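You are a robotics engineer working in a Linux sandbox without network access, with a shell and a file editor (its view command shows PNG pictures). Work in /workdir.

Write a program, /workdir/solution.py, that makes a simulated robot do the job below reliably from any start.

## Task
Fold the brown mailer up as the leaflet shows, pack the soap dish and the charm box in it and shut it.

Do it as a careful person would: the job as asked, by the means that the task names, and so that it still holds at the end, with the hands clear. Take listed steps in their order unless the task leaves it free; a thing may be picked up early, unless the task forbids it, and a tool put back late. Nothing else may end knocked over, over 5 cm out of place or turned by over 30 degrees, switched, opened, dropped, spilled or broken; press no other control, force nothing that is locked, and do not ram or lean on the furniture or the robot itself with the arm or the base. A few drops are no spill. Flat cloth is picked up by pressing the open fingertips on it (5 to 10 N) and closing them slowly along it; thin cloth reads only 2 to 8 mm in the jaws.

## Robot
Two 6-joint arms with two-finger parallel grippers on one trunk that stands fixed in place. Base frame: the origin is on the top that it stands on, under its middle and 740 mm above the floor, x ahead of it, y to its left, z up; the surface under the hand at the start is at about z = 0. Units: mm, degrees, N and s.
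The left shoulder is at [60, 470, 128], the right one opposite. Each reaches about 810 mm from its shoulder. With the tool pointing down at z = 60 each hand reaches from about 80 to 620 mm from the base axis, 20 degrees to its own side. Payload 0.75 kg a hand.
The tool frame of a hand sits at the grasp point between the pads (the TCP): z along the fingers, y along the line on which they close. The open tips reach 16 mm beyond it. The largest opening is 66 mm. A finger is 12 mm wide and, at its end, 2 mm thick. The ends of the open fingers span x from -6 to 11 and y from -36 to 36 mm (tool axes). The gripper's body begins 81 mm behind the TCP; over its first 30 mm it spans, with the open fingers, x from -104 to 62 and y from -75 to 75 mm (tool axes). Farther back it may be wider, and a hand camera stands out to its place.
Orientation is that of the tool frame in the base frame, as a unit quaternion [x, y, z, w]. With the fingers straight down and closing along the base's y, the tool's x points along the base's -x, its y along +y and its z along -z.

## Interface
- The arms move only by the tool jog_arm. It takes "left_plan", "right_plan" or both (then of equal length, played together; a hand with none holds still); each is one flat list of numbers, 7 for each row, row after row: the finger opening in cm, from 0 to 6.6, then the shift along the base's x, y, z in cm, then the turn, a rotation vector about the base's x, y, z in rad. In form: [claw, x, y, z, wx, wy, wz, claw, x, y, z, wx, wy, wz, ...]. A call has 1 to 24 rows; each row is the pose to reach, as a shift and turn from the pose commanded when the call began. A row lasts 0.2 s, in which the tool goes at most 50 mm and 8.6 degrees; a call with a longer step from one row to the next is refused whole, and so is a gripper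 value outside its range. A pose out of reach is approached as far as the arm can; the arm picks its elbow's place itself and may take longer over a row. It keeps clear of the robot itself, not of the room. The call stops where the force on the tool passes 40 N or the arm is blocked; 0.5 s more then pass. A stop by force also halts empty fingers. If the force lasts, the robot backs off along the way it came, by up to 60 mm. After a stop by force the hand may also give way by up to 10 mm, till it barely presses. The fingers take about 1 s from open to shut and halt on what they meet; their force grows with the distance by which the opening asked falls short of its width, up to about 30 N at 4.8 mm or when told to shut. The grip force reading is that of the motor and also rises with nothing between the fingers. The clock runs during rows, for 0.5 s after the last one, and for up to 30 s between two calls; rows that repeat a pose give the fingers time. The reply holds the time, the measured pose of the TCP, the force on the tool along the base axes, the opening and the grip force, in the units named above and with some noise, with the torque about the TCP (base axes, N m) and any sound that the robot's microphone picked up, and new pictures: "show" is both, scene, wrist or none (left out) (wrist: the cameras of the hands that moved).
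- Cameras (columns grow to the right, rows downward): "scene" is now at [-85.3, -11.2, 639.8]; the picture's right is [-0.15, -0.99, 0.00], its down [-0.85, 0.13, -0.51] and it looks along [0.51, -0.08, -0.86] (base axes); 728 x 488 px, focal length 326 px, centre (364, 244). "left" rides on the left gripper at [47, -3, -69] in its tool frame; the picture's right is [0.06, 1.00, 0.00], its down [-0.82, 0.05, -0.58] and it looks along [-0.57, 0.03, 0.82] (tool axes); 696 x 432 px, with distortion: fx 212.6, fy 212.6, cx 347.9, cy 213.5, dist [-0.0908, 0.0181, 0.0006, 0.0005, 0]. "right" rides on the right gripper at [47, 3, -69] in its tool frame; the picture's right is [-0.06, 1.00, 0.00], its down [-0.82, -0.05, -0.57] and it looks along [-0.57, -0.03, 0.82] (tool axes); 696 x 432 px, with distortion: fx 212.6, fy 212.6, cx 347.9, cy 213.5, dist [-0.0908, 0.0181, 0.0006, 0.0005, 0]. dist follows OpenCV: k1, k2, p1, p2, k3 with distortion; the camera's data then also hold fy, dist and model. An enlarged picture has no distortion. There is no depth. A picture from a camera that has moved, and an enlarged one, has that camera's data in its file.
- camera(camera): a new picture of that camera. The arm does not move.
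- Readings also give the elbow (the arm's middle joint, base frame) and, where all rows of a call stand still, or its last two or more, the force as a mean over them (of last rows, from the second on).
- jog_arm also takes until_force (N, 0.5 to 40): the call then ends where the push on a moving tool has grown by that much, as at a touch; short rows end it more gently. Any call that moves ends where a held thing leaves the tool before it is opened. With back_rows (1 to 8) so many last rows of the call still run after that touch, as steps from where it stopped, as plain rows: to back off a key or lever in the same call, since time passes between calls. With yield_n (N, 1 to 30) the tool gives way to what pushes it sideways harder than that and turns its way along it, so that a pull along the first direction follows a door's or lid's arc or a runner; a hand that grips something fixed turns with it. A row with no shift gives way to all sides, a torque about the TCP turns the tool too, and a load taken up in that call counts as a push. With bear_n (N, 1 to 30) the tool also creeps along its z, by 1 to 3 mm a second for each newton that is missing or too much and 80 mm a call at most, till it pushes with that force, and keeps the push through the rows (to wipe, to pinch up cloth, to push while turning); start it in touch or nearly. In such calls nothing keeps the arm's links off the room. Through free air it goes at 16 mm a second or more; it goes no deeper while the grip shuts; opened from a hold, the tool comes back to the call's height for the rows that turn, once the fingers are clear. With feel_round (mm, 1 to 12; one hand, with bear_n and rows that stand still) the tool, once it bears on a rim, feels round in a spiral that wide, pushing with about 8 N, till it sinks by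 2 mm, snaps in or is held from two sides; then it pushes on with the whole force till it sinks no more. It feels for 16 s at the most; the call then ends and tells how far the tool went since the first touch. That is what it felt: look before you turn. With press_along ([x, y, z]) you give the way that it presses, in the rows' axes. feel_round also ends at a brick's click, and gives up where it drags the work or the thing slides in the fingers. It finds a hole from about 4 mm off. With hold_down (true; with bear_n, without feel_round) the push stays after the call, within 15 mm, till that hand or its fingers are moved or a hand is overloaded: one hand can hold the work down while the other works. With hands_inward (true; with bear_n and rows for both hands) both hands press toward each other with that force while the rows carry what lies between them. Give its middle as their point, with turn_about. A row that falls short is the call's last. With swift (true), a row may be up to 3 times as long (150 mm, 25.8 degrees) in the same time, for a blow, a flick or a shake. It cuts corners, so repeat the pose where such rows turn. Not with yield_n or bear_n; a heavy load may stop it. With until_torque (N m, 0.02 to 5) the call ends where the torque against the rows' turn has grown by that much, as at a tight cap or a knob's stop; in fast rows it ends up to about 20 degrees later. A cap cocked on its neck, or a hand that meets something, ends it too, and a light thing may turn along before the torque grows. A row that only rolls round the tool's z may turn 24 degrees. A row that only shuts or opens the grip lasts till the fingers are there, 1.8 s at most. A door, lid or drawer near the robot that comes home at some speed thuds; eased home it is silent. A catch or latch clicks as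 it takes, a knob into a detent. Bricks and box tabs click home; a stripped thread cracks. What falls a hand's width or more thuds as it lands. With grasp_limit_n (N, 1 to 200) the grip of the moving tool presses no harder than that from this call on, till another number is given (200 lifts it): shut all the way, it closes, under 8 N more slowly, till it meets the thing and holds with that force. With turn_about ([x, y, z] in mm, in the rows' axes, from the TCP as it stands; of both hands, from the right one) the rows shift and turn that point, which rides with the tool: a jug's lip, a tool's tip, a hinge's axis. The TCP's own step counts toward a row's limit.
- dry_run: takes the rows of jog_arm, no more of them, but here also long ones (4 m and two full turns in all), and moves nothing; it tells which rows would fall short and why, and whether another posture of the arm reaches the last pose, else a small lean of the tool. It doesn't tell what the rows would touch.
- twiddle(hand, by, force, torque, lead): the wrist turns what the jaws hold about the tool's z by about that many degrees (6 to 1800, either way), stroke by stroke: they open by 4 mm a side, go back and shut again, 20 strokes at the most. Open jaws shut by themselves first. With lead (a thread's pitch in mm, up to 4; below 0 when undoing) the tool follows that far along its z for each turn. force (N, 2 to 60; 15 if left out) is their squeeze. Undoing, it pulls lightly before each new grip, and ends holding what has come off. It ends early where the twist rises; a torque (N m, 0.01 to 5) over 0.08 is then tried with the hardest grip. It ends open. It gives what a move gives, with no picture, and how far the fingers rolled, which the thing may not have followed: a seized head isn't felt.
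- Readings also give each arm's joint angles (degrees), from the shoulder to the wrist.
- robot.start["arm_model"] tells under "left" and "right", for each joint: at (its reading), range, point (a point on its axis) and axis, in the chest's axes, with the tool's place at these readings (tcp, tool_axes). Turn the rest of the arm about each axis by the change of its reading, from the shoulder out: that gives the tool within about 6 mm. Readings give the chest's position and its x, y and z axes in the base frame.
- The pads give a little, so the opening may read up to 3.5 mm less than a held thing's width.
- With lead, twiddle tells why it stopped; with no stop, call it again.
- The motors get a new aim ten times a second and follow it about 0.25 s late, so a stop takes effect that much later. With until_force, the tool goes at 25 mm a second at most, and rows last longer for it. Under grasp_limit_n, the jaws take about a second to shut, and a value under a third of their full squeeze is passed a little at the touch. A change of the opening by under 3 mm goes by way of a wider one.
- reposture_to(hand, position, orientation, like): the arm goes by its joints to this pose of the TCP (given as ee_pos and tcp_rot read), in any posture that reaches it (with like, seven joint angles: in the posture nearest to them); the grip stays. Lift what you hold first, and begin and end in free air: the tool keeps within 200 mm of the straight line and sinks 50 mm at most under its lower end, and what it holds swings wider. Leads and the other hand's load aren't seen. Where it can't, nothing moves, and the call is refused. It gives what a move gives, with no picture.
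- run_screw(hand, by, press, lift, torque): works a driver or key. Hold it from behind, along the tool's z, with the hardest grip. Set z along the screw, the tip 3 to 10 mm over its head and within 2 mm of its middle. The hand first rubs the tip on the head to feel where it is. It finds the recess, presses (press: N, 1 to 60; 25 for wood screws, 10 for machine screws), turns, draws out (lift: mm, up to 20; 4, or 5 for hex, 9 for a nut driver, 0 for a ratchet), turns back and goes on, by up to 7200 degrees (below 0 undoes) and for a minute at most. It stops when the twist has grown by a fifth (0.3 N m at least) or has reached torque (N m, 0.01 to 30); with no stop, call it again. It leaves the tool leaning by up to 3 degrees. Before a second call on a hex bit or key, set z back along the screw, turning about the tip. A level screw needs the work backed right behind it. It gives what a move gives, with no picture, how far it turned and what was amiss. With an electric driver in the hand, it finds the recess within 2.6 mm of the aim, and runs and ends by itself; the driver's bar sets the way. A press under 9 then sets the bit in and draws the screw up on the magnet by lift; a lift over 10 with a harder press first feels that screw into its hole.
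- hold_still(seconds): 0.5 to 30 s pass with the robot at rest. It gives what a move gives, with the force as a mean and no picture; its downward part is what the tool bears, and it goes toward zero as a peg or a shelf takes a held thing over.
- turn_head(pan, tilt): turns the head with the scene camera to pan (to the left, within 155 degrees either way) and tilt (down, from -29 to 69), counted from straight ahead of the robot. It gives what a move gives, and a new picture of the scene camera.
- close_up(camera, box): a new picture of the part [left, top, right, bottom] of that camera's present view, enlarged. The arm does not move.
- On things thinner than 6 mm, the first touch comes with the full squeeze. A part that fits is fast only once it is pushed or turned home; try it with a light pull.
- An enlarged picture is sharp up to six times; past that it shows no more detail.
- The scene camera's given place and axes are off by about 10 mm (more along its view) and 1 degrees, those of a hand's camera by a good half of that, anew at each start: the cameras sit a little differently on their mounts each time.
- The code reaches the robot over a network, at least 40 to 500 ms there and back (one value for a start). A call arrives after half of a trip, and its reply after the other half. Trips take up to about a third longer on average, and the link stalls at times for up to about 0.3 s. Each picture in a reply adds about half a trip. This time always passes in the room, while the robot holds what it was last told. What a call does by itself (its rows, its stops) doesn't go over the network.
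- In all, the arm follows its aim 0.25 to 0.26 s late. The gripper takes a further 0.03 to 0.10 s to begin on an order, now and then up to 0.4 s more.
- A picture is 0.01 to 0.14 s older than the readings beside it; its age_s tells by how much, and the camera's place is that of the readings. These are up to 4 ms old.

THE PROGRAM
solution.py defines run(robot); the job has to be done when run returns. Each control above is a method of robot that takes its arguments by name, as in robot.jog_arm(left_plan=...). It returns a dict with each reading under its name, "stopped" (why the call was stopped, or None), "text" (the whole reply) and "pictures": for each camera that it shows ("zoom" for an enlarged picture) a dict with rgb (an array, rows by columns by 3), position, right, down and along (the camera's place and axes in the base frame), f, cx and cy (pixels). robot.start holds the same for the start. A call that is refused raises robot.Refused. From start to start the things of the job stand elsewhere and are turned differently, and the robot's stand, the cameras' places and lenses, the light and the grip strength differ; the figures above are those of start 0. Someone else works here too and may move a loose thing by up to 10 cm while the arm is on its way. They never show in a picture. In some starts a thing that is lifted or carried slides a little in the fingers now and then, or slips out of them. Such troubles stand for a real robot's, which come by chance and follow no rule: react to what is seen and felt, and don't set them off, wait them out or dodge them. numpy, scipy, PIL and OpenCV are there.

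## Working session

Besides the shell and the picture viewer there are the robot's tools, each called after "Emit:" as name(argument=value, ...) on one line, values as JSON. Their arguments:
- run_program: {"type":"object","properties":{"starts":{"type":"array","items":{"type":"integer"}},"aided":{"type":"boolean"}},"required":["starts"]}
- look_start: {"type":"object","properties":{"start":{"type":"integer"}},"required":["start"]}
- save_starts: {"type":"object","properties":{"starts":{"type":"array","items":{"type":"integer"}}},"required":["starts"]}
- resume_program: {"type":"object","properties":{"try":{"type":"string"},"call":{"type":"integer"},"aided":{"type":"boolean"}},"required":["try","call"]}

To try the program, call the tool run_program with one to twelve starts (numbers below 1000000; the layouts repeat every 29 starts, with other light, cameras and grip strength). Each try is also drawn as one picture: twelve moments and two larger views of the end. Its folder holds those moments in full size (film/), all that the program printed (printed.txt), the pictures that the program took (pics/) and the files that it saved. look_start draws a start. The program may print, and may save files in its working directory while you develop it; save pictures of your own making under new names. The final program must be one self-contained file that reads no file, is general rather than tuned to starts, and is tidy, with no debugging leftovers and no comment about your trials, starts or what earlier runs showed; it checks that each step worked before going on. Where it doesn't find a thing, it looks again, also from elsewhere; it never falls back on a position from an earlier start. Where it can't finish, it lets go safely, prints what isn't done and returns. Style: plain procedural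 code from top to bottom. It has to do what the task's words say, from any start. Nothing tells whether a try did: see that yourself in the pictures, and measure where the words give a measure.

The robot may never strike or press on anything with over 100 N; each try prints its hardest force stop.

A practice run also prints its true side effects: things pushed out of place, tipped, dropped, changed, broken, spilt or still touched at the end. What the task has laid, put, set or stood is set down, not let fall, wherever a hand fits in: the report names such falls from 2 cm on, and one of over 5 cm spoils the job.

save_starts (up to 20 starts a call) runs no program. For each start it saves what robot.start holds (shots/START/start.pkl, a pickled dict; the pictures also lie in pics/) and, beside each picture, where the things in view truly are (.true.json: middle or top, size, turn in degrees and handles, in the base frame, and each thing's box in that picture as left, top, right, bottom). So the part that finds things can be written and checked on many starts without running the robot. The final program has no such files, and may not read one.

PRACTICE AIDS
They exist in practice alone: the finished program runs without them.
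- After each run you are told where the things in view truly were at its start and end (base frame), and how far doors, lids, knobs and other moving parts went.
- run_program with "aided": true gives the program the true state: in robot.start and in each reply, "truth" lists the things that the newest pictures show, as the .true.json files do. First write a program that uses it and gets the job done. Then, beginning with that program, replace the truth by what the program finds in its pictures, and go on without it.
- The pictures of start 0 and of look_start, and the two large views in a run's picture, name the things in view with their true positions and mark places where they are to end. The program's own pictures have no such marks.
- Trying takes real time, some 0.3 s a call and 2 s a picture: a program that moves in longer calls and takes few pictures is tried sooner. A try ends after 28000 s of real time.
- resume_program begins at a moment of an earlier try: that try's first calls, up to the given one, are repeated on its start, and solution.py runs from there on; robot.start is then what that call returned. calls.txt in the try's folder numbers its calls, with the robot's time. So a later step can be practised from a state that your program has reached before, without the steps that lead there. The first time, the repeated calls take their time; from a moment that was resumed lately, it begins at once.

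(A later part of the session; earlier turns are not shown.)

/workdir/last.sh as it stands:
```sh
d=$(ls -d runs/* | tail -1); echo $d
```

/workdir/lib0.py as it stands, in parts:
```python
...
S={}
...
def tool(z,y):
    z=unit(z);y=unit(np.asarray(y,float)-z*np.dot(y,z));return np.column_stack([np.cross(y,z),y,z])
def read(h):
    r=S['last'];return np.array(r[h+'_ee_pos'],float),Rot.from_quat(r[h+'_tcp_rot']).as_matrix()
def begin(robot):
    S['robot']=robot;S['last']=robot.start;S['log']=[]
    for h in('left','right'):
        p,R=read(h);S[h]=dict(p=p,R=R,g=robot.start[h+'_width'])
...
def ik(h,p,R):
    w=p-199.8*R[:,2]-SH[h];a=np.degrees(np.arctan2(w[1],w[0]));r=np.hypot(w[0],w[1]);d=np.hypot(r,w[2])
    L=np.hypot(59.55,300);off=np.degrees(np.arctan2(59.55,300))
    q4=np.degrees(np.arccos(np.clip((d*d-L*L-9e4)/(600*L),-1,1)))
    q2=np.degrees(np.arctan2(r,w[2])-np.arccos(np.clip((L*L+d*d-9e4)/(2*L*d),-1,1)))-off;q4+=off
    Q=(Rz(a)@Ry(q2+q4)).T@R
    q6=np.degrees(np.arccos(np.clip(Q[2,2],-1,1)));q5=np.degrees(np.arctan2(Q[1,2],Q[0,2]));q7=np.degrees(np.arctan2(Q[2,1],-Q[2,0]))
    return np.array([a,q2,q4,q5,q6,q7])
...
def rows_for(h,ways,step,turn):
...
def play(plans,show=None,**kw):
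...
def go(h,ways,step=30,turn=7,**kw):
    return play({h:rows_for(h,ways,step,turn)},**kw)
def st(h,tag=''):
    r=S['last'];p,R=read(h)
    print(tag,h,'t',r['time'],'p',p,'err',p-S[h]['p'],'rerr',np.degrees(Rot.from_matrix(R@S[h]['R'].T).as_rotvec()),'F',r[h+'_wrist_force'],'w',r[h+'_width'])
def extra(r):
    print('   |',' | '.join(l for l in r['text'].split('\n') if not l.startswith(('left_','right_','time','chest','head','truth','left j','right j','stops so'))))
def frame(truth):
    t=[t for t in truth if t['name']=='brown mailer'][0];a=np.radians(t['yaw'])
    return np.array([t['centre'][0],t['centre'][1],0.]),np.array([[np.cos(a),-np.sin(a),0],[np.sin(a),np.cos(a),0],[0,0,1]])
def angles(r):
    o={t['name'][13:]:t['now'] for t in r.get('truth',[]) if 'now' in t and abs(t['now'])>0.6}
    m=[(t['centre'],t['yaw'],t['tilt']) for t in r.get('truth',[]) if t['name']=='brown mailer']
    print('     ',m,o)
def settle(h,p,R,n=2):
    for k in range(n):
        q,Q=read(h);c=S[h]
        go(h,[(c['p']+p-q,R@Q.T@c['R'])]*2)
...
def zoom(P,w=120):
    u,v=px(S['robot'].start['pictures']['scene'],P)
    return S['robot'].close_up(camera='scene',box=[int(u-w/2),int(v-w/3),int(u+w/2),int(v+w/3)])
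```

Emit:
run_program(starts=[2], aided=true)

```text
start 2: the program ran to its end; ended at 29 s after 17 calls; force stops 0; side effects: mailer is still touched; mailer right inner is still touched; picture: runs/009_start2/film.png
truly, at the start (base frame, mm): brown mailer middle [176.0, -4.0, 2.0], turned 75.0 degrees; soap dish middle [63.0, 269.0, 9.0], turned -146.0 degrees; brown mailer inside top [173.0, -3.0, 3.0], turned 75.0 degrees; charm box middle [185.0, -298.0, 9.0], turned 166.0 degrees; brown mailer right front ear middle [287.0, 80.0, 2.0], turned to -0.0 degrees (shut 90.0, open 0.0); brown mailer right inner wall middle [224.0, 173.0, 2.0], turned to 0.0 degrees (shut 90.0, open 0.0); brown mailer left front ear middle [230.0, -132.0, 2.0], turned to -0.0 degrees (shut 90.0, open 0.0); brown mailer right wall top middle [216.0, 141.0, 2.0], turned to 0.0 degrees (shut 90.0, open 0.0); brown mailer right outer wall middle [207.0, 110.0, 2.0], turned to -0.0 degrees (shut 90.0, open 0.0); brown mailer front wall middle [259.0, -27.0, 2.0], turned to 0.0 degrees (shut 90.0, open 0.0); brown mailer left outer wall middle [146.0, -118.0, 2.0], turned to -0.0 degrees (shut 90.0, open 0.0); brown mailer left wall top middle [137.0, -150.0, 2.0], turned to 0.0 degrees (shut 90.0, open 0.0); brown mailer left inner wall middle [129.0, -181.0, 2.0], turned to 0.0 degrees (shut 90.0, open 0.0); brown mailer right back ear middle [123.0, 124.0, 2.0], turned to 0.0 degrees (shut 90.0, open 0.0); brown mailer back wall middle [93.0, 18.0, 2.0], turned to -0.0 degrees (shut 90.0, open 0.0); brown mailer left back ear middle [66.0, -88.0, 2.0], turned to 0.0 degrees (shut 90.0, open 0.0)
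truly, at the end (base frame, mm): brown mailer middle [177.0, -5.0, 2.0], turned 75.0 degrees; soap dish middle [63.0, 269.0, 9.0], turned -146.0 degrees; brown mailer inside top [173.0, -4.0, 3.0], turned 75.0 degrees; charm box middle [185.0, -298.0, 9.0], turned 166.0 degrees; brown mailer right inner wall middle [225.0, 171.0, 11.0], turned to 9.6 degrees (shut 90.0, open 0.0); brown mailer right wall top middle [216.0, 141.0, 2.0], turned to 8.5 degrees (shut 90.0, open 0.0); brown mailer left outer wall middle [146.0, -118.0, 2.0], turned to 0.0 degrees (shut 90.0, open 0.0); brown mailer right outer wall middle [208.0, 109.0, 2.0], turned to -0.0 degrees (shut 90.0, open 0.0); brown mailer front wall middle [259.0, -27.0, 2.0], turned to 0.1 degrees (shut 90.0, open 0.0); brown mailer back wall middle [94.0, 18.0, 2.0], turned to 0.0 degrees (shut 90.0, open 0.0); brown mailer left front ear middle [229.0, -133.0, 2.0], turned to 0.0 degrees (shut 90.0, open 0.0); brown mailer left wall top middle [137.0, -150.0, 2.0], turned to -0.0 degrees (shut 90.0, open 0.0); brown mailer left back ear middle [66.0, -88.0, 2.0], turned to 0.0 degrees (shut 90.0, open 0.0); brown mailer right front ear middle [287.0, 79.0, 2.0], turned to -0.0 degrees (shut 90.0, open 0.0); brown mailer right back ear middle [124.0, 124.0, 2.0], turned to 0.1 degrees (shut 90.0, open 0.0); brown mailer left inner wall middle [128.0, -181.0, 2.0], turned to -0.0 degrees (shut 90.0, open 0.0)
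truly, parts that move: brown mailer right front ear turns from 90 (shut) to 0 (open) degrees: -0 at the start, -0 to -0 on the way, -0 at the end; brown mailer right inner wall turns from 90 (shut) to 0 (open) degrees: 0 at the start, 0 to 9.6 on the way, 9.6 at the end; brown mailer left front ear turns from 90 (shut) to 0 (open) degrees: -0 at the start, -0 to -0 on the way, 0 at the end; brown mailer right wall top turns from 90 (shut) to 0 (open) degrees: 0 at the start, 0 to 8.5 on the way, 8.5 at the end; brown mailer right outer wall turns from 90 (shut) to 0 (open) degrees: -0 at the start, -0 to 0.8 on the way, -0 at the end; brown mailer front wall turns from 90 (shut) to 0 (open) degrees: 0 at the start, 0 to 0.1 on the way, 0.1 at the end; brown mailer left outer wall turns from 90 (shut) to 0 (open) degrees: -0 at the start, -0 to -0 on the way, 0 at the end; brown mailer left wall top turns from 90 (shut) to 0 (open) degrees: 0 at the start, 0 to 0 on the way, -0 at the end
2] F [-0.9, -2.4, 10.5] w 0.0
   | 
      [([177.0, -3.0, 2.0], 75.0, 0)] {}
 left t 9.7 p [230.7 193.9  53.2] err [0.1 3.  8.1] rerr [-0.8 -0.1  0.8] F [0.4, 0.1, 1.3] w 66.2
 right t 9.7 p [168.6 -35.4  21.1] err [ 0.8 -0.9  5.2] rerr [ 0.6 -1.1  0.2] F [-0.6, -3.1, 13.7] w 0.0
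STOPPED stopped in row 7 (left hand): the force on the tool changed by as much as was asked; the c
 left t 12.0 p [231.  193.6  33.5] err [0. 0. 0.] rerr [0. 0. 0.] F [0.6, -1.6, 1.1] w 65.6
 right t 12.0 p [168.6 -35.3  21.1] err [ 0.8 -0.8  5.2] rerr [ 0.6 -1.1  0.2] F [-0.1, -3.7, 12.7] w 0.0
 left t 13.7 p [231.2 192.   33.8] err [2.  5.2 0.3] rerr [0.4 0.  0.6] F [-0.6, 8.4, 8.1] w 65.7
 right t 13.7 p [168.6 -35.3  21.1] err [ 0.8 -0.8  5.2] rerr [ 0.7 -1.1  0.2] F [-1.8, -2.9, 12.8] w 0.0
      [([177.0, -3.0, 2.0], 75.0, 0)] {}
 left t 15.3 p [229.4 185.9  33.7] err [2.  5.8 0.2] rerr [0.5 0.1 0.4] F [-1.2, 8.3, 9.7] w 65.7
 right t 15.3 p [168.6 -35.3  21.1] err [ 0.8 -0.8  5.2] rerr [ 0.7 -1.1  0.2] F [0.3, -3.0, 11.4] w 0.0
      [([177.0, -3.0, 2.0], 75.0, 0)] {}
 left t 17.1 p [230.8 180.1  33.9] err [5.2 6.8 0.4] rerr [ 0.5 -0.3  0.8] F [0.4, 10.0, 7.6] w 65.7
 right t 17.1 p [168.6 -35.3  21.1] err [ 0.8 -0.8  5.2] rerr [ 0.7 -1.1  0.2] F [-1.7, -3.7, 14.4] w 0.0
      [([177.0, -3.0, 2.0], 75.0, 0)] {}
 left t 19.3 p [231.  179.8  33.8] err [ 6.   8.4 -4.7] rerr [ 1.  -0.2  1. ] F [3.4, 9.2, 2.6] w 65.7
      [([177.0, -3.0, 2.0], 75.0, 0)] {}
 left t 21.0 p [228.6 180.1  33.5] err [  4.1  10.6 -10. ] rerr [1.9 0.4 0.9] F [2.9, 8.3, -1.4] w 65.7
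      [([177.0, -3.0, 2.0], 75.0, 0)] {}
 left t 22.7 p [228.7 180.1  37.5] err [  4.7  12.6 -11. ] rerr [2.  0.5 0.9] F [3.0, 9.5, -1.2] w 65.7
      [([177.0, -3.0, 2.0], 75.0, 0)] {'right inner wall': 1.1, 'right wall top': 1.1, 'right outer wall': 0.8}
 left t 24.4 p [229.3 178.7  41.5] err [  5.8  13.1 -12. ] rerr [2.2 0.5 1. ] F [2.3, 12.6, -1.2] w 65.7
      [([177.0, -3.0, 2.0], 75.0, 0)] {'right inner wall': 3.6, 'right wall top': 3.1}
 left t 26.0 p [229.2 177.1  48.4] err [  6.2  13.4 -10.1] rerr [2.2 0.6 0.9] F [2.8, 11.7, 0.6] w 65.7
      [([177.0, -4.0, 2.0], 75.0, 0)] {'right inner wall': 7.0, 'right wall top': 6.2}
 left t 27.8 p [229.5 175.   52.4] err [  7.   13.3 -11.1] rerr [2.1 0.5 1. ] F [1.7, 12.5, 1.0] w 65.7
      [([177.0, -4.0, 2.0], 75.0, 0)] {'right inner wall': 9.4, 'right wall top': 8.2}
 right t 27.8 p [168.3 -36.5  21.1] err [ 0.5 -2.   5.2] rerr [ 0.3 -1.1  0.1] F [-1.0, -5.5, 13.9] w 0.0
```

```bash
cd /workdir; d=$(./last.sh); cut -c1-330 $d/printed.txt|head -12
```

```text
 right t 5.5 p [168.4 -36.4  21.4] err [ 0.6 -1.9  5.5] rerr [ 0.2 -1.   0.2] F [-0.6, 0.6, 2.2] w 0.0
 right t 8.0 p [168.6 -35.4  21.1] err [ 0.8 -0.9  5.2] rerr [ 0.6 -1.1  0.2] F [-0.9, -2.4, 10.5] w 0.0
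   | 
      [([177.0, -3.0, 2.0], 75.0, 0)] {}
 left t 9.7 p [230.7 193.9  53.2] err [0.1 3.  8.1] rerr [-0.8 -0.1  0.8] F [0.4, 0.1, 1.3] w 66.2
 right t 9.7 p [168.6 -35.4  21.1] err [ 0.8 -0.9  5.2] rerr [ 0.6 -1.1  0.2] F [-0.6, -3.1, 13.7] w 0.0
STOPPED stopped in row 7 (left hand): the force on the tool changed by as much as was asked; the c
 left t 12.0 p [231.  193.6  33.5] err [0. 0. 0.] rerr [0. 0. 0.] F [0.6, -1.6, 1.1] w 65.6
 right t 12.0 p [168.6 -35.3  21.1] err [ 0.8 -0.8  5.2] rerr [ 0.6 -1.1  0.2] F [-0.1, -3.7, 12.7] w 0.0
 left t 13.7 p [231.2 192.   33.8] err [2.  5.2 0.3] rerr [0.4 0.  0.6] F [-0.6, 8.4, 8.1] w 65.7
 right t 13.7 p [168.6 -35.3  21.1] err [ 0.8 -0.8  5.2] rerr [ 0.7 -1.1  0.2] F [-1.8, -2.9, 12.8] w 0.0
      [([177.0, -3.0, 2.0], 75.0, 0)] {}
```

```bash
cd /workdir; cat >> lib0.py <<'E'
def at(tip,R,dy=0): return (np.asarray(tip)-16*R[:,2]-dy*R[:,1],R)
def tipof(h):
    p,R=read(h);return p+16*R[:,2]
def look(): angles(S['robot'].camera(camera='scene'))
E
cat > e.py <<'E'
def run(robot):
    begin(robot)
    c0,M=frame(robot.start['truth'])
    W=lambda x,y,z:c0+M@[x,y,z]
    L=lambda h:M.T@(tipof(h)-c0)
    Rr=M@tool([.25,-.1,-1],[1,0,0]);Rl=M@tool([-.15,.6,-1],[0,-1,0])
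    print(ik('left',*at(W(55,-125,0),Rl)))
    play({'right':rows_for('right',[(*at(W(-60,25,60),Rr),0)],30,7),'left':rows_for('left',[(*at(W(55,-128,60),Rl),0)],30,7)})
    go('right',[at(W(-60,25,15),Rr)])
    go('right',[at(W(-60,25,-2),Rr)],step=5)
    r=go('right',[(None,None)]*8,bear_n=12,hold_down=True,press_along=[0,0,-1],show='scene');st('right');extra(r);angles(r)
    settle('left',*at(W(55,-126,15),Rl),1)
    r=go('left',[(S['left']['p']-[0,0,40],None)],step=4,until_force=3);st('left');print(L('left'))
    p0=S['left']['p'];t0=L('left')
    def mv(y,z,step=3,**k):
        r=go('left',[(p0+M@[0,y-t0[1],z],None)],step=step,**k);print('cmd',y,z,'tip',L('left'),'F',M.T@r['left_wrist_force']);return r
    mv(-108,1)
    angles(mv(-106,12,show='scene'))
    angles(mv(-103,24,show='scene'))
    angles(mv(-98,34,show='scene'))
    mv(-130,30);look()
    mv(-130,10)
    angles(mv(-90,10,show='scene'))
    angles(mv(-80,25,show='scene'))
    mv(-120,25);look()
    angles(mv(-58,40,show='scene'))
    mv(-110,40);look()
    angles(mv(-38,40,show='scene'))
    mv(-100,40);look()
    angles(mv(-25,30,show='scene'))
    mv(-100,45);look()
    robot.hold_still(seconds=10);look();st('right')
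    zoom(W(0,-50,0),200)
E
cat lib0.py e.py > solution.py
```

```text
(no output)
```

Emit:
run_program(starts=[2], aided=true)

```text
start 2: the program ran to its end; ended at 87 s after 31 calls; force stops 0; side effects: mailer is still touched; picture: runs/010_start2/film.png
truly, at the start (base frame, mm): brown mailer middle [176.0, -4.0, 2.0], turned 75.0 degrees; soap dish middle [63.0, 269.0, 9.0], turned -146.0 degrees; brown mailer inside top [173.0, -3.0, 3.0], turned 75.0 degrees; charm box middle [185.0, -298.0, 9.0], turned 166.0 degrees; brown mailer right front ear middle [287.0, 80.0, 2.0], turned to -0.0 degrees (shut 90.0, open 0.0); brown mailer right inner wall middle [224.0, 173.0, 2.0], turned to 0.0 degrees (shut 90.0, open 0.0); brown mailer left front ear middle [230.0, -132.0, 2.0], turned to -0.0 degrees (shut 90.0, open 0.0); brown mailer right wall top middle [216.0, 141.0, 2.0], turned to 0.0 degrees (shut 90.0, open 0.0); brown mailer right outer wall middle [207.0, 110.0, 2.0], turned to -0.0 degrees (shut 90.0, open 0.0); brown mailer front wall middle [259.0, -27.0, 2.0], turned to 0.0 degrees (shut 90.0, open 0.0); brown mailer left outer wall middle [146.0, -118.0, 2.0], turned to -0.0 degrees (shut 90.0, open 0.0); brown mailer left wall top middle [137.0, -150.0, 2.0], turned to 0.0 degrees (shut 90.0, open 0.0); brown mailer left inner wall middle [129.0, -181.0, 2.0], turned to 0.0 degrees (shut 90.0, open 0.0); brown mailer right back ear middle [123.0, 124.0, 2.0], turned to 0.0 degrees (shut 90.0, open 0.0); brown mailer back wall middle [93.0, 18.0, 2.0], turned to -0.0 degrees (shut 90.0, open 0.0); brown mailer left back ear middle [66.0, -88.0, 2.0], turned to 0.0 degrees (shut 90.0, open 0.0)
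truly, at the end (base frame, mm): brown mailer middle [175.0, 1.0, 2.0], turned 77.0 degrees; soap dish middle [63.0, 269.0, 9.0], turned -146.0 degrees; brown mailer inside top [171.0, 2.0, 3.0], turned 77.0 degrees; charm box middle [185.0, -298.0, 9.0], turned 166.0 degrees; brown mailer left outer wall middle [148.0, -114.0, 2.0], turned to 0.0 degrees (shut 90.0, open 0.0); brown mailer left back ear middle [68.0, -87.0, 2.0], turned to 0.0 degrees (shut 90.0, open 0.0); brown mailer front wall middle [259.0, -19.0, 2.0], turned to 0.0 degrees (shut 90.0, open 0.0); brown mailer left wall top middle [141.0, -146.0, 2.0], turned to -0.0 degrees (shut 90.0, open 0.0); brown mailer right front ear middle [282.0, 89.0, 2.0], turned to -0.0 degrees (shut 90.0, open 0.0); brown mailer back wall middle [91.0, 20.0, 2.0], turned to 0.0 degrees (shut 90.0, open 0.0); brown mailer left front ear middle [233.0, -125.0, 2.0], turned to 0.0 degrees (shut 90.0, open 0.0); brown mailer left inner wall middle [133.0, -177.0, 2.0], turned to -0.0 degrees (shut 90.0, open 0.0); brown mailer right outer wall middle [202.0, 116.0, 2.0], turned to -0.0 degrees (shut 90.0, open 0.0); brown mailer left lid wing middle [-14.0, -56.0, 2.0], turned to 0.0 degrees (shut 90.0, open 0.0); brown mailer right wall top middle [209.0, 148.0, 2.0], turned to -0.0 degrees (shut 90.0, open 0.0); brown mailer lid middle [9.0, 40.0, 2.0], turned to -0.0 degrees (shut 90.0, open 0.0)
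truly, parts that move: brown mailer right front ear turns from 90 (shut) to 0 (open) degrees: -0 at the start, -0 to -0 on the way, -0 at the end; brown mailer right inner wall turns from 90 (shut) to 0 (open) degrees: 0 at the start, 0 to 0 on the way, -0 at the end; brown mailer left front ear turns from 90 (shut) to 0 (open) degrees: -0 at the start, -0 to -0 on the way, 0 at the end; brown mailer right wall top turns from 90 (shut) to 0 (open) degrees: 0 at the start, 0 to 0 on the way, -0 at the end; brown mailer right outer wall turns from 90 (shut) to 0 (open) degrees: -0 at the start, -0 to -0 on the way, -0 at the end; brown mailer front wall turns from 90 (shut) to 0 (open) degrees: 0 at the start, 0 to 0.1 on the way, 0 at the end; brown mailer left outer wall turns from 90 (shut) to 0 (open) degrees: -0 at the start, -0 to -0 on the way, 0 at the end; brown mailer left wall top turns from 90 (shut) to 0 (open) degrees: 0 at the start, 0 to 0 on the way, -0 at the end
[-51.3  58.7  40.9 -24.4 101.   55.7]
 right t 10.3 p [135.1 -58.4  22.2] err [1.3 0.4 8.8] rerr [ 0.9 -1.3  0.1] F [0.3, -1.1, 10.5] w 0.0
   | 
      [([177.0, -2.0, 2.0], 75.0, 0)] {}
STOPPED stopped in row 5 (left hand): the force on the tool changed by as much as was asked; the c
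 left t 13.9 p [320.   17.3  15.3] err [0. 0. 0.] rerr [0. 0. 0.] F [0.5, -0.7, 1.5] w 0.0
[  55.7 -125.3    1.7]
cmd -108 1 tip [  60.6 -116.2    1.8] F [-3.  -5.7  2.1]
cmd -106 12 tip [  62.5 -110.2    4.2] F [-0.9 -2.  -0.2]
      [([175.0, 1.0, 2.0], 77.0, 0)] {}
cmd -103 24 tip [  59.2 -104.5   16.7] F [ 0.2 -1.3 -1.2]
      [([175.0, 1.0, 2.0], 77.0, 0)] {}
cmd -98 34 tip [  57.8 -100.6   28.3] F [-2.5 -4.2 -0.1]
      [([175.0, 1.0, 2.0], 77.0, 0)] {}
cmd -130 30 tip [  53.3 -129.    35.1] F [3.6 4.1 0. ]
      [([175.0, 1.0, 2.0], 77.0, 0)] {}
cmd -130 10 tip [  51.7 -129.9   19.3] F [-0.2 -0.7  0.4]
cmd -90 10 tip [ 59.5 -91.7   5.7] F [-1.1 -2.5 -0.5]
      [([175.0, 1.0, 2.0], 77.0, 0)] {}
cmd -80 25 tip [ 59.2 -82.   21.2] F [-2.5 -3.1 -1.3]
      [([175.0, 1.0, 2.0], 77.0, 0)] {}
cmd -120 25 tip [  53.6 -116.6   30.2] F [3.  3.5 0.5]
      [([175.0, 1.0, 2.0], 77.0, 0)] {}
cmd -58 40 tip [ 57.3 -62.2  36.6] F [-2.7 -3.6 -0.5]
      [([175.0, 1.0, 2.0], 77.0, 0)] {}
cmd -110 40 tip [  53.1 -107.4   46.1] F [ 1.7  3.4 -0.8]
      [([175.0, 1.0, 2.0], 77.0, 0)] {}
cmd -38 40 tip [ 58.2 -42.   38.2] F [-2.9 -2.4 -0.8]
      [([175.0, 1.0, 2.0], 77.0, 0)] {}
cmd -100 40 tip [ 53.4 -97.2  46.4] F [2.  3.6 0.5]
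      [([175.0, 1.0, 2.0], 77.0, 0)] {}
cmd -25 30 tip [ 58.3 -28.2  27.9] F [-2.4 -2.4 -1.2]
      [([175.0, 1.0, 2.0], 77.0, 0)] {}
cmd -100 45 tip [ 53.2 -97.4  50.8] F [ 2.1  3.5 -0.3]
      [([175.0, 1.0, 2.0], 77.0, 0)] {}
      [([175.0, 1.0, 2.0], 77.0, 0)] {}
 right t 74.6 p [134.7 -57.1  22. ] err [0.9 1.7 8.6] rerr [ 1.4 -1.4  0.1] F [0.3, -2.6, 12.6] w 0.0
```

```bash
cd /workdir; d=$(./last.sh); cut -c1-330 $d/printed.txt|head -12
```

```text
[-51.3  58.7  40.9 -24.4 101.   55.7]
 right t 10.3 p [135.1 -58.4  22.2] err [1.3 0.4 8.8] rerr [ 0.9 -1.3  0.1] F [0.3, -1.1, 10.5] w 0.0
   | 
      [([177.0, -2.0, 2.0], 75.0, 0)] {}
STOPPED stopped in row 5 (left hand): the force on the tool changed by as much as was asked; the c
 left t 13.9 p [320.   17.3  15.3] err [0. 0. 0.] rerr [0. 0. 0.] F [0.5, -0.7, 1.5] w 0.0
[  55.7 -125.3    1.7]
cmd -108 1 tip [  60.6 -116.2    1.8] F [-3.  -5.7  2.1]
cmd -106 12 tip [  62.5 -110.2    4.2] F [-0.9 -2.  -0.2]
      [([175.0, 1.0, 2.0], 77.0, 0)] {}
cmd -103 24 tip [  59.2 -104.5   16.7] F [ 0.2 -1.3 -1.2]
      [([175.0, 1.0, 2.0], 77.0, 0)] {}
```

```bash
cd /workdir; python3 - <<'E'
s=open('e.py').read()
s=s.replace("W(-60,25,","W(-20,35,").replace("W(55,","W(22,").replace("Rr=M@tool([.25,-.1,-1],[1,0,0])","Rr=M@tool([.3,-.2,-1],[1,0,0])").replace("[-.15,.6,-1]","[-.15,.5,-1]")
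s=s.replace("def mv(y,z,step=3,**k):","def mv(y,z,x=0,step=5,**k):").replace("[0,y-t0[1],z]","[x,y-t0[1],z]")
a=s.index("    mv(-108,1)");b=s.index("    robot.hold_still")
s=s[:a]+'''    mv(-102,1)
    angles(mv(-101,14,show='scene'))
    angles(mv(-98,26,show='scene'))
    angles(mv(-92,38,show='scene'))
    mv(-130,34);look()
    mv(-130,8,45)
    angles(mv(-80,10,45,show='scene'))
    mv(-120,20,45);look()
    angles(mv(-54,40,45,show='scene'))
    mv(-110,40,45);look()
    angles(mv(-36,40,45,show='scene'))
    mv(-100,40,45);look()
    angles(mv(-22,30,45,show='scene'))
    mv(-100,45,45);look()
'''+s[b:]
open('e.py','w').write(s)
E
cat lib0.py e.py > solution.py
```

```text
(no output)
```

Emit:
run_program(starts=[2], aided=true)

```text
start 2: the program ran to its end; ended at 70 s after 28 calls; force stops 0; side effects: mailer is still touched; picture: runs/011_start2/film.png
truly, at the start (base frame, mm): brown mailer middle [176.0, -4.0, 2.0], turned 75.0 degrees; soap dish middle [63.0, 269.0, 9.0], turned -146.0 degrees; brown mailer inside top [173.0, -3.0, 3.0], turned 75.0 degrees; charm box middle [185.0, -298.0, 9.0], turned 166.0 degrees; brown mailer right front ear middle [287.0, 80.0, 2.0], turned to -0.0 degrees (shut 90.0, open 0.0); brown mailer right inner wall middle [224.0, 173.0, 2.0], turned to 0.0 degrees (shut 90.0, open 0.0); brown mailer left front ear middle [230.0, -132.0, 2.0], turned to -0.0 degrees (shut 90.0, open 0.0); brown mailer right wall top middle [216.0, 141.0, 2.0], turned to 0.0 degrees (shut 90.0, open 0.0); brown mailer right outer wall middle [207.0, 110.0, 2.0], turned to -0.0 degrees (shut 90.0, open 0.0); brown mailer front wall middle [259.0, -27.0, 2.0], turned to 0.0 degrees (shut 90.0, open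 0.0); brown mailer left outer wall middle [146.0, -118.0, 2.0], turned to -0.0 degrees (shut 90.0, open 0.0); brown mailer left wall top middle [137.0, -150.0, 2.0], turned to 0.0 degrees (shut 90.0, open 0.0); brown mailer left inner wall middle [129.0, -181.0, 2.0], turned to 0.0 degrees (shut 90.0, open 0.0); brown mailer right back ear middle [123.0, 124.0, 2.0], turned to 0.0 degrees (shut 90.0, open 0.0); brown mailer back wall middle [93.0, 18.0, 2.0], turned to -0.0 degrees (shut 90.0, open 0.0); brown mailer left back ear middle [66.0, -88.0, 2.0], turned to 0.0 degrees (shut 90.0, open 0.0)
truly, at the end (base frame, mm): brown mailer middle [175.0, 1.0, 2.0], turned 77.0 degrees; soap dish middle [63.0, 269.0, 9.0], turned -146.0 degrees; brown mailer inside top [171.0, 2.0, 3.0], turned 77.0 degrees; charm box middle [185.0, -298.0, 9.0], turned 166.0 degrees; brown mailer back wall middle [91.0, 20.0, 2.0], turned to 0.0 degrees (shut 90.0, open 0.0); brown mailer right front ear middle [282.0, 89.0, 2.0], turned to 0.0 degrees (shut 90.0, open 0.0); brown mailer front wall middle [259.0, -18.0, 2.0], turned to -0.0 degrees (shut 90.0, open 0.0); brown mailer left outer wall middle [149.0, -114.0, 2.0], turned to 0.0 degrees (shut 90.0, open 0.0); brown mailer left back ear middle [68.0, -87.0, 2.0], turned to 0.0 degrees (shut 90.0, open 0.0); brown mailer left wall top middle [141.0, -146.0, 2.0], turned to -0.0 degrees (shut 90.0, open 0.0); brown mailer right outer wall middle [201.0, 116.0, 2.0], turned to 0.0 degrees (shut 90.0, open 0.0); brown mailer left front ear middle [233.0, -125.0, 2.0], turned to 0.0 degrees (shut 90.0, open 0.0); brown mailer lid middle [9.0, 39.0, 2.0], turned to -0.0 degrees (shut 90.0, open 0.0); brown mailer right back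 ear middle [117.0, 127.0, 2.0], turned to 0.0 degrees (shut 90.0, open 0.0); brown mailer right wall top middle [209.0, 148.0, 2.0], turned to -0.0 degrees (shut 90.0, open 0.0); brown mailer left inner wall middle [134.0, -177.0, 2.0], turned to -0.0 degrees (shut 90.0, open 0.0)
truly, parts that move: brown mailer right front ear turns from 90 (shut) to 0 (open) degrees: -0 at the start, -0 to -0 on the way, 0 at the end; brown mailer right inner wall turns from 90 (shut) to 0 (open) degrees: 0 at the start, 0 to 0 on the way, -0 at the end; brown mailer left front ear turns from 90 (shut) to 0 (open) degrees: -0 at the start, -0 to -0 on the way, 0 at the end; brown mailer right wall top turns from 90 (shut) to 0 (open) degrees: 0 at the start, 0 to 0 on the way, -0 at the end; brown mailer right outer wall turns from 90 (shut) to 0 (open) degrees: -0 at the start, -0 to -0 on the way, 0 at the end; brown mailer front wall turns from 90 (shut) to 0 (open) degrees: 0 at the start, 0 to 0 on the way, -0 at the end; brown mailer left outer wall turns from 90 (shut) to 0 (open) degrees: -0 at the start, -0 to -0 on the way, 0 at the end; brown mailer left wall top turns from 90 (shut) to 0 (open) degrees: 0 at the start, 0 to 0 on the way, -0 at the end
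[-54.6  61.7  33.3 -23.  100.2  51.3]
   | left hand out of reach, approached as far as the arm can: row 20 (row 20: the arm is stretched; short by 4.0 mm and 1.0 degrees)
 right t 10.3 p [133.9 -17.6  22.6] err [1.  0.2 9.5] rerr [ 1.  -1.4  0.1] F [-1.3, -3.3, 14.0] w 0.0
   | 
      [([177.0, -2.0, 2.0], 75.0, 0)] {}
STOPPED stopped in row 3 (left hand): the force on the tool changed by as much as was asked; the c
 left t 13.5 p [309.3 -13.7  18.8] err [0. 0. 0.] rerr [0. 0. 0.] F [-2.3, 4.2, -0.5] w 0.0
[  23.  -124.     4.7]
cmd -102 1 tip [  28.9 -114.1    2.1] F [-2.9 -7.6  3. ]
cmd -101 14 tip [  24.5 -101.4    6.1] F [-2.2 -1.6 -1.2]
      [([175.0, 1.0, 2.0], 77.0, 0)] {}
cmd -98 26 tip [ 24.  -98.6  17.8] F [-2.2 -2.3 -1.8]
      [([175.0, 1.0, 2.0], 77.0, 0)] {}
cmd -92 38 tip [ 23.  -93.   30.6] F [-3.  -3.8 -0.4]
      [([175.0, 1.0, 2.0], 77.0, 0)] {}
cmd -130 34 tip [  18.7 -126.5   37.3] F [0.6 2.4 0. ]
      [([175.0, 1.0, 2.0], 77.0, 0)] {}
cmd -130 8 tip [  64.2 -125.2    2.1] F [-2.5 -3.6 -1. ]
cmd -80 10 tip [ 69.3 -80.2   7.6] F [-2.4 -3.2 -0.4]
      [([175.0, 1.0, 2.0], 77.0, 0)] {}
cmd -120 20 tip [  63.6 -114.2   26. ] F [ 2.1  3.3 -1.3]
      [([175.0, 1.0, 2.0], 77.0, 0)] {}
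cmd -54 40 tip [ 68.  -54.3  37.9] F [-2.5 -3.  -0.3]
      [([175.0, 1.0, 2.0], 77.0, 0)] {}
cmd -110 40 tip [  64.4 -104.8   47.1] F [2.  3.4 0.1]
      [([175.0, 1.0, 2.0], 77.0, 0)] {}
cmd -36 40 tip [ 66.7 -38.3  38.9] F [-1.4 -2.9 -1.1]
      [([175.0, 1.0, 2.0], 77.0, 0)] {}
cmd -100 40 tip [ 63.5 -94.3  46.4] F [ 1.5  3.6 -0.1]
      [([175.0, 1.0, 2.0], 77.0, 0)] {}
cmd -22 30 tip [ 68.1 -22.2  30.3] F [-2.3 -1.1 -0.8]
      [([175.0, 1.0, 2.0], 77.0, 0)] {}
cmd -100 45 tip [ 63.2 -94.8  50.7] F [ 1.5  2.8 -0.5]
      [([175.0, 1.0, 2.0], 77.0, 0)] {}
      [([175.0, 1.0, 2.0], 77.0, 0)] {}
 right t 57.5 p [132.2 -16.3  22.6] err [-0.7  1.5  9.5] rerr [ 1.3 -1.4  0.4] F [-1.7, -1.8, 12.4] w 0.0
```

```bash
cd /workdir; d=$(./last.sh); cut -c1-330 $d/printed.txt|head -8
```

```text
[-54.6  61.7  33.3 -23.  100.2  51.3]
   | left hand out of reach, approached as far as the arm can: row 20 (row 20: the arm is stretched; short by 4.0 mm and 1.0 degrees)
 right t 10.3 p [133.9 -17.6  22.6] err [1.  0.2 9.5] rerr [ 1.  -1.4  0.1] F [-1.3, -3.3, 14.0] w 0.0
   | 
      [([177.0, -2.0, 2.0], 75.0, 0)] {}
STOPPED stopped in row 3 (left hand): the force on the tool changed by as much as was asked; the c
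 left t 13.5 p [309.3 -13.7  18.8] err [0. 0. 0.] rerr [0. 0. 0.] F [-2.3, 4.2, -0.5] w 0.0
[  23.  -124.     4.7]
```

```bash
cd /workdir; cat > e.py <<'E'
def run(robot):
    begin(robot)
    c0,M=frame(robot.start['truth'])
    W=lambda x,y,z:c0+M@[x,y,z]
    Rr=M@tool([.25,0,-1],[1,0,0]);Rl=M@tool([-.6,0,-1],[1,0,0])
    L=lambda h:M.T@(tipof(h)-c0)
    play({'right':rows_for('right',[(*at(W(-50,0,60),Rr),0)],30,7),'left':rows_for('left',[(*at(W(225,0,60),Rl),0)],30,7)})
    go('right',[at(W(-50,0,15),Rr)])
    go('right',[at(W(-50,0,-2),Rr)],step=5)
    r=go('right',[(None,None)]*8,bear_n=14,hold_down=True,press_along=[0,0,-1])
    settle('left',*at(W(222,0,15),Rl),1)
    r=go('left',[(S['left']['p']-[0,0,40],None)],step=4,until_force=3);st('left')
    p0=S['left']['p'];t0=L('left');print(t0)
    def mv(x,z,step=5,**k):
        r=go('left',[(p0+M@[x-t0[0],0,z],None)],step=step,**k);print('cmd',x,z,'tip',L('left'),'F',M.T@r['left_wrist_force']);return r
    mv(200,0)
    angles(mv(197,16,show='scene'))
    angles(mv(192,32,show='scene'))
    angles(mv(184,48,show='scene'))
    mv(225,45);look()
    mv(225,8)
    angles(mv(160,8,show='scene'))
    angles(mv(125,20,show='scene'))
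    mv(170,20);look()
    angles(mv(88,40,show='scene'))
    mv(150,40);look()
    angles(mv(70,40,show='scene'))
    mv(150,40);look()
    angles(mv(55,35,show='scene'))
    mv(150,40);look()
    robot.hold_still(seconds=10);look();st('right')
    zoom(W(80,0,0),200)
E
cat lib0.py e.py > solution.py
```

```text
(no output)
```

Emit:
run_program(starts=[2], aided=true)

```text
start 2: the program ran to its end; ended at 76 s after 29 calls; force stops 0; side effects: mailer is still touched; picture: runs/012_start2/film.png
truly, at the start (base frame, mm): brown mailer middle [176.0, -4.0, 2.0], turned 75.0 degrees; soap dish middle [63.0, 269.0, 9.0], turned -146.0 degrees; brown mailer inside top [173.0, -3.0, 3.0], turned 75.0 degrees; charm box middle [185.0, -298.0, 9.0], turned 166.0 degrees; brown mailer right front ear middle [287.0, 80.0, 2.0], turned to -0.0 degrees (shut 90.0, open 0.0); brown mailer right inner wall middle [224.0, 173.0, 2.0], turned to 0.0 degrees (shut 90.0, open 0.0); brown mailer left front ear middle [230.0, -132.0, 2.0], turned to -0.0 degrees (shut 90.0, open 0.0); brown mailer right wall top middle [216.0, 141.0, 2.0], turned to 0.0 degrees (shut 90.0, open 0.0); brown mailer right outer wall middle [207.0, 110.0, 2.0], turned to -0.0 degrees (shut 90.0, open 0.0); brown mailer front wall middle [259.0, -27.0, 2.0], turned to 0.0 degrees (shut 90.0, open 0.0); brown mailer left outer wall middle [146.0, -118.0, 2.0], turned to -0.0 degrees (shut 90.0, open 0.0); brown mailer left wall top middle [137.0, -150.0, 2.0], turned to 0.0 degrees (shut 90.0, open 0.0); brown mailer left inner wall middle [129.0, -181.0, 2.0], turned to 0.0 degrees (shut 90.0, open 0.0); brown mailer right back ear middle [123.0, 124.0, 2.0], turned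 to 0.0 degrees (shut 90.0, open 0.0); brown mailer back wall middle [93.0, 18.0, 2.0], turned to -0.0 degrees (shut 90.0, open 0.0); brown mailer left back ear middle [66.0, -88.0, 2.0], turned to 0.0 degrees (shut 90.0, open 0.0)
truly, at the end (base frame, mm): brown mailer middle [177.0, -1.0, 2.0], turned 75.0 degrees; soap dish middle [63.0, 269.0, 9.0], turned -146.0 degrees; brown mailer inside top [174.0, 0.0, 3.0], turned 75.0 degrees; charm box middle [185.0, -298.0, 9.0], turned 166.0 degrees; brown mailer right wall top middle [217.0, 145.0, 2.0], turned to 1.0 degrees (shut 90.0, open 0.0); brown mailer right inner wall middle [225.0, 176.0, 3.0], turned to 1.0 degrees (shut 90.0, open 0.0); brown mailer left outer wall middle [147.0, -115.0, 2.0], turned to 0.0 degrees (shut 90.0, open 0.0); brown mailer right outer wall middle [208.0, 113.0, 2.0], turned to -0.0 degrees (shut 90.0, open 0.0); brown mailer left wall top middle [138.0, -147.0, 2.0], turned to -0.0 degrees (shut 90.0, open 0.0); brown mailer left front ear middle [231.0, -129.0, 2.0], turned to 0.0 degrees (shut 90.0, open 0.0); brown mailer front wall middle [260.0, -23.0, 2.0], turned to 0.0 degrees (shut 90.0, open 0.0); brown mailer left back ear middle [67.0, -85.0, 2.0], turned to 0.0 degrees (shut 90.0, open 0.0); brown mailer right front ear middle [288.0, 83.0, 2.0], turned to -0.0 degrees (shut 90.0, open 0.0); brown mailer right back ear middle [124.0, 127.0, 2.0], turned to -0.0 degrees (shut 90.0, open 0.0); brown mailer back wall middle [94.0, 21.0, 2.0], turned to 0.0 degrees (shut 90.0, open 0.0); brown mailer left inner wall middle [130.0, -178.0, 2.0], turned to -0.0 degrees (shut 90.0, open 0.0)
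truly, parts that move: brown mailer right front ear turns from 90 (shut) to 0 (open) degrees: -0 at the start, -0 to -0 on the way, -0 at the end; brown mailer right inner wall turns from 90 (shut) to 0 (open) degrees: 0 at the start, 0 to 2.6 on the way, 1 at the end; brown mailer left front ear turns from 90 (shut) to 0 (open) degrees: -0 at the start, -0 to -0 on the way, 0 at the end; brown mailer right wall top turns from 90 (shut) to 0 (open) degrees: 0 at the start, 0 to 2.4 on the way, 1 at the end; brown mailer right outer wall turns from 90 (shut) to 0 (open) degrees: -0 at the start, -0 to 0.2 on the way, -0 at the end; brown mailer front wall turns from 90 (shut) to 0 (open) degrees: 0 at the start, 0 to 0 on the way, 0 at the end; brown mailer left outer wall turns from 90 (shut) to 0 (open) degrees: -0 at the start, -0 to -0 on the way, 0 at the end; brown mailer left wall top turns from 90 (shut) to 0 (open) degrees: 0 at the start, 0 to 0 on the way, -0 at the end
STOPPED stopped in row 7 (left hand): the force on the tool changed by as much as was asked; the c
 left t 11.9 p [236.1 218.1  14.2] err [0. 0. 0.] rerr [0. 0. 0.] F [-0.5, -1.6, 1.1] w 0.0
[221.6  -0.7   0.6]
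cmd 200 0 tip [211.9  -7.6   0.6] F [12.   1.5  6.9]
cmd 197 16 tip [211.7  -4.4   7.2] F [11.1  0.5 -1.1]
      [([177.0, -2.0, 2.0], 75.0, 0)] {'right inner wall': 2.6, 'right wall top': 2.4}
cmd 192 32 tip [195.2   0.1  27.4] F [ 0.1 -0.7 -2.1]
      [([177.0, -2.0, 2.0], 75.0, 0)] {'right inner wall': 1.1, 'right wall top': 1.1}
cmd 184 48 tip [186.4   1.   42.2] F [-0.   0.8 -1.6]
      [([177.0, -2.0, 2.0], 75.0, 0)] {'right inner wall': 1.1, 'right wall top': 1.1}
cmd 225 45 tip [223.6  -1.7  43. ] F [-0.9 -1.6 -1.5]
      [([177.0, -2.0, 2.0], 75.0, 0)] {'right inner wall': 1.1, 'right wall top': 1.1}
cmd 225 8 tip [222.6  -2.7  11.5] F [0.  0.2 0.6]
cmd 160 8 tip [164.4   0.2   8.2] F [1.  1.4 1.1]
      [([177.0, -1.0, 2.0], 75.0, 0)] {'right inner wall': 1.1, 'right wall top': 1.1}
cmd 125 20 tip [128.3  -0.4  19.4] F [2. 1. 0.]
      [([177.0, -1.0, 2.0], 75.0, 0)] {'right wall top': 1.1, 'right inner wall': 1.1}
cmd 170 20 tip [167.3  -0.3  18.6] F [-1.7 -0.2 -0.9]
      [([177.0, -1.0, 2.0], 75.0, 0)] {'right inner wall': 1.1, 'right wall top': 1.1}
cmd 88 40 tip [92.8 -1.6 38.8] F [2.3 1.6 0.5]
      [([177.0, -1.0, 2.0], 75.0, 0)] {'right wall top': 1.1, 'right inner wall': 1.1}
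cmd 150 40 tip [147.4  -1.2  36.8] F [-1.9 -1.1 -0.8]
      [([177.0, -1.0, 2.0], 75.0, 0)] {'right wall top': 1.1, 'right inner wall': 1.1}
cmd 70 40 tip [74.  -0.2 36.3] F [1.6 1.6 0.2]
      [([177.0, -1.0, 2.0], 75.0, 0)] {'right wall top': 1.1, 'right inner wall': 1.0}
cmd 150 40 tip [149.3   0.4  37.2] F [-2.  -1.4 -1.8]
      [([177.0, -1.0, 2.0], 75.0, 0)] {'right wall top': 1.1, 'right inner wall': 1.0}
cmd 55 35 tip [59.4 -1.1 32.9] F [ 2.1  1.4 -0.1]
      [([177.0, -1.0, 2.0], 75.0, 0)] {'right wall top': 1.0, 'right inner wall': 1.0}
cmd 150 40 tip [147.5  -0.9  36.6] F [-1.4 -0.9 -0.5]
      [([177.0, -1.0, 2.0], 75.0, 0)] {'right wall top': 1.0, 'right inner wall': 1.0}
      [([177.0, -1.0, 2.0], 75.0, 0)] {'right wall top': 1.0, 'right inner wall': 1.0}
 right t 63.0 p [163.7 -54.9  21.4] err [1.6 1.1 7.9] rerr [ 1.4 -1.4  0. ] F [-0.9, -3.5, 13.8] w 0.0
```

```bash
cd /workdir; d=$(./last.sh); cut -c1-330 $d/printed.txt|head -8
```

```text
STOPPED stopped in row 7 (left hand): the force on the tool changed by as much as was asked; the c
 left t 11.9 p [236.1 218.1  14.2] err [0. 0. 0.] rerr [0. 0. 0.] F [-0.5, -1.6, 1.1] w 0.0
[221.6  -0.7   0.6]
cmd 200 0 tip [211.9  -7.6   0.6] F [12.   1.5  6.9]
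cmd 197 16 tip [211.7  -4.4   7.2] F [11.1  0.5 -1.1]
      [([177.0, -2.0, 2.0], 75.0, 0)] {'right inner wall': 2.6, 'right wall top': 2.4}
cmd 192 32 tip [195.2   0.1  27.4] F [ 0.1 -0.7 -2.1]
      [([177.0, -2.0, 2.0], 75.0, 0)] {'right inner wall': 1.1, 'right wall top': 1.1}
```

```bash
cd /workdir; cat > e.py <<'E'
def run(robot):
    begin(robot)
    c0,M=frame(robot.start['truth'])
    W=lambda x,y,z:c0+M@[x,y,z]
    Rr=M@tool([.3,0,-1],[1,0,0]);Rl=M@tool([-.25,0,-1],[1,0,0])
    L=lambda h:M.T@(tipof(h)+33*read(h)[1][:,1]-c0)
    play({'right':rows_for('right',[(*at(W(-70,0,60),Rr),0)],30,7),'left':rows_for('left',[(*at(W(225,0,60),Rl,33),66)],30,7)})
    go('right',[at(W(-70,0,15),Rr)])
    go('right',[at(W(-70,0,-2),Rr)],step=5)
    r=go('right',[(None,None)]*8,bear_n=14,hold_down=True,press_along=[0,0,-1])
    settle('left',*at(W(222,0,15),Rl,33),1)
    r=go('left',[(S['left']['p']-[0,0,40],None)],step=4,until_force=3);st('left')
    p0=S['left']['p'];t0=L('left');print(t0)
    def mv(*pts,step=6,**k):
        r=go('left',[(p0+M@[x-t0[0],0,z],None) for x,z in pts],step=step,**k);print('cmd',pts[-1],'tip',L('left'),'F',M.T@r['left_wrist_force']);return r
    mv((201,0))
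    angles(mv((200,12),(198,22),(193,32),(186,41),(180,46),show='scene'))
    mv((225,45));look()
    angles(mv((225,8),(160,8),(125,20),show='scene'))
    mv((170,20));look()
    angles(mv((88,40),show='scene'))
    mv((150,40));look()
    angles(mv((70,40),show='scene'))
    mv((150,40));look()
    angles(mv((55,35),show='scene'))
    mv((150,40));look()
    robot.hold_still(seconds=10);look();st('right')
    zoom(W(80,0,0),200)
E
cat lib0.py e.py > solution.py
```

```text
(no output)
```

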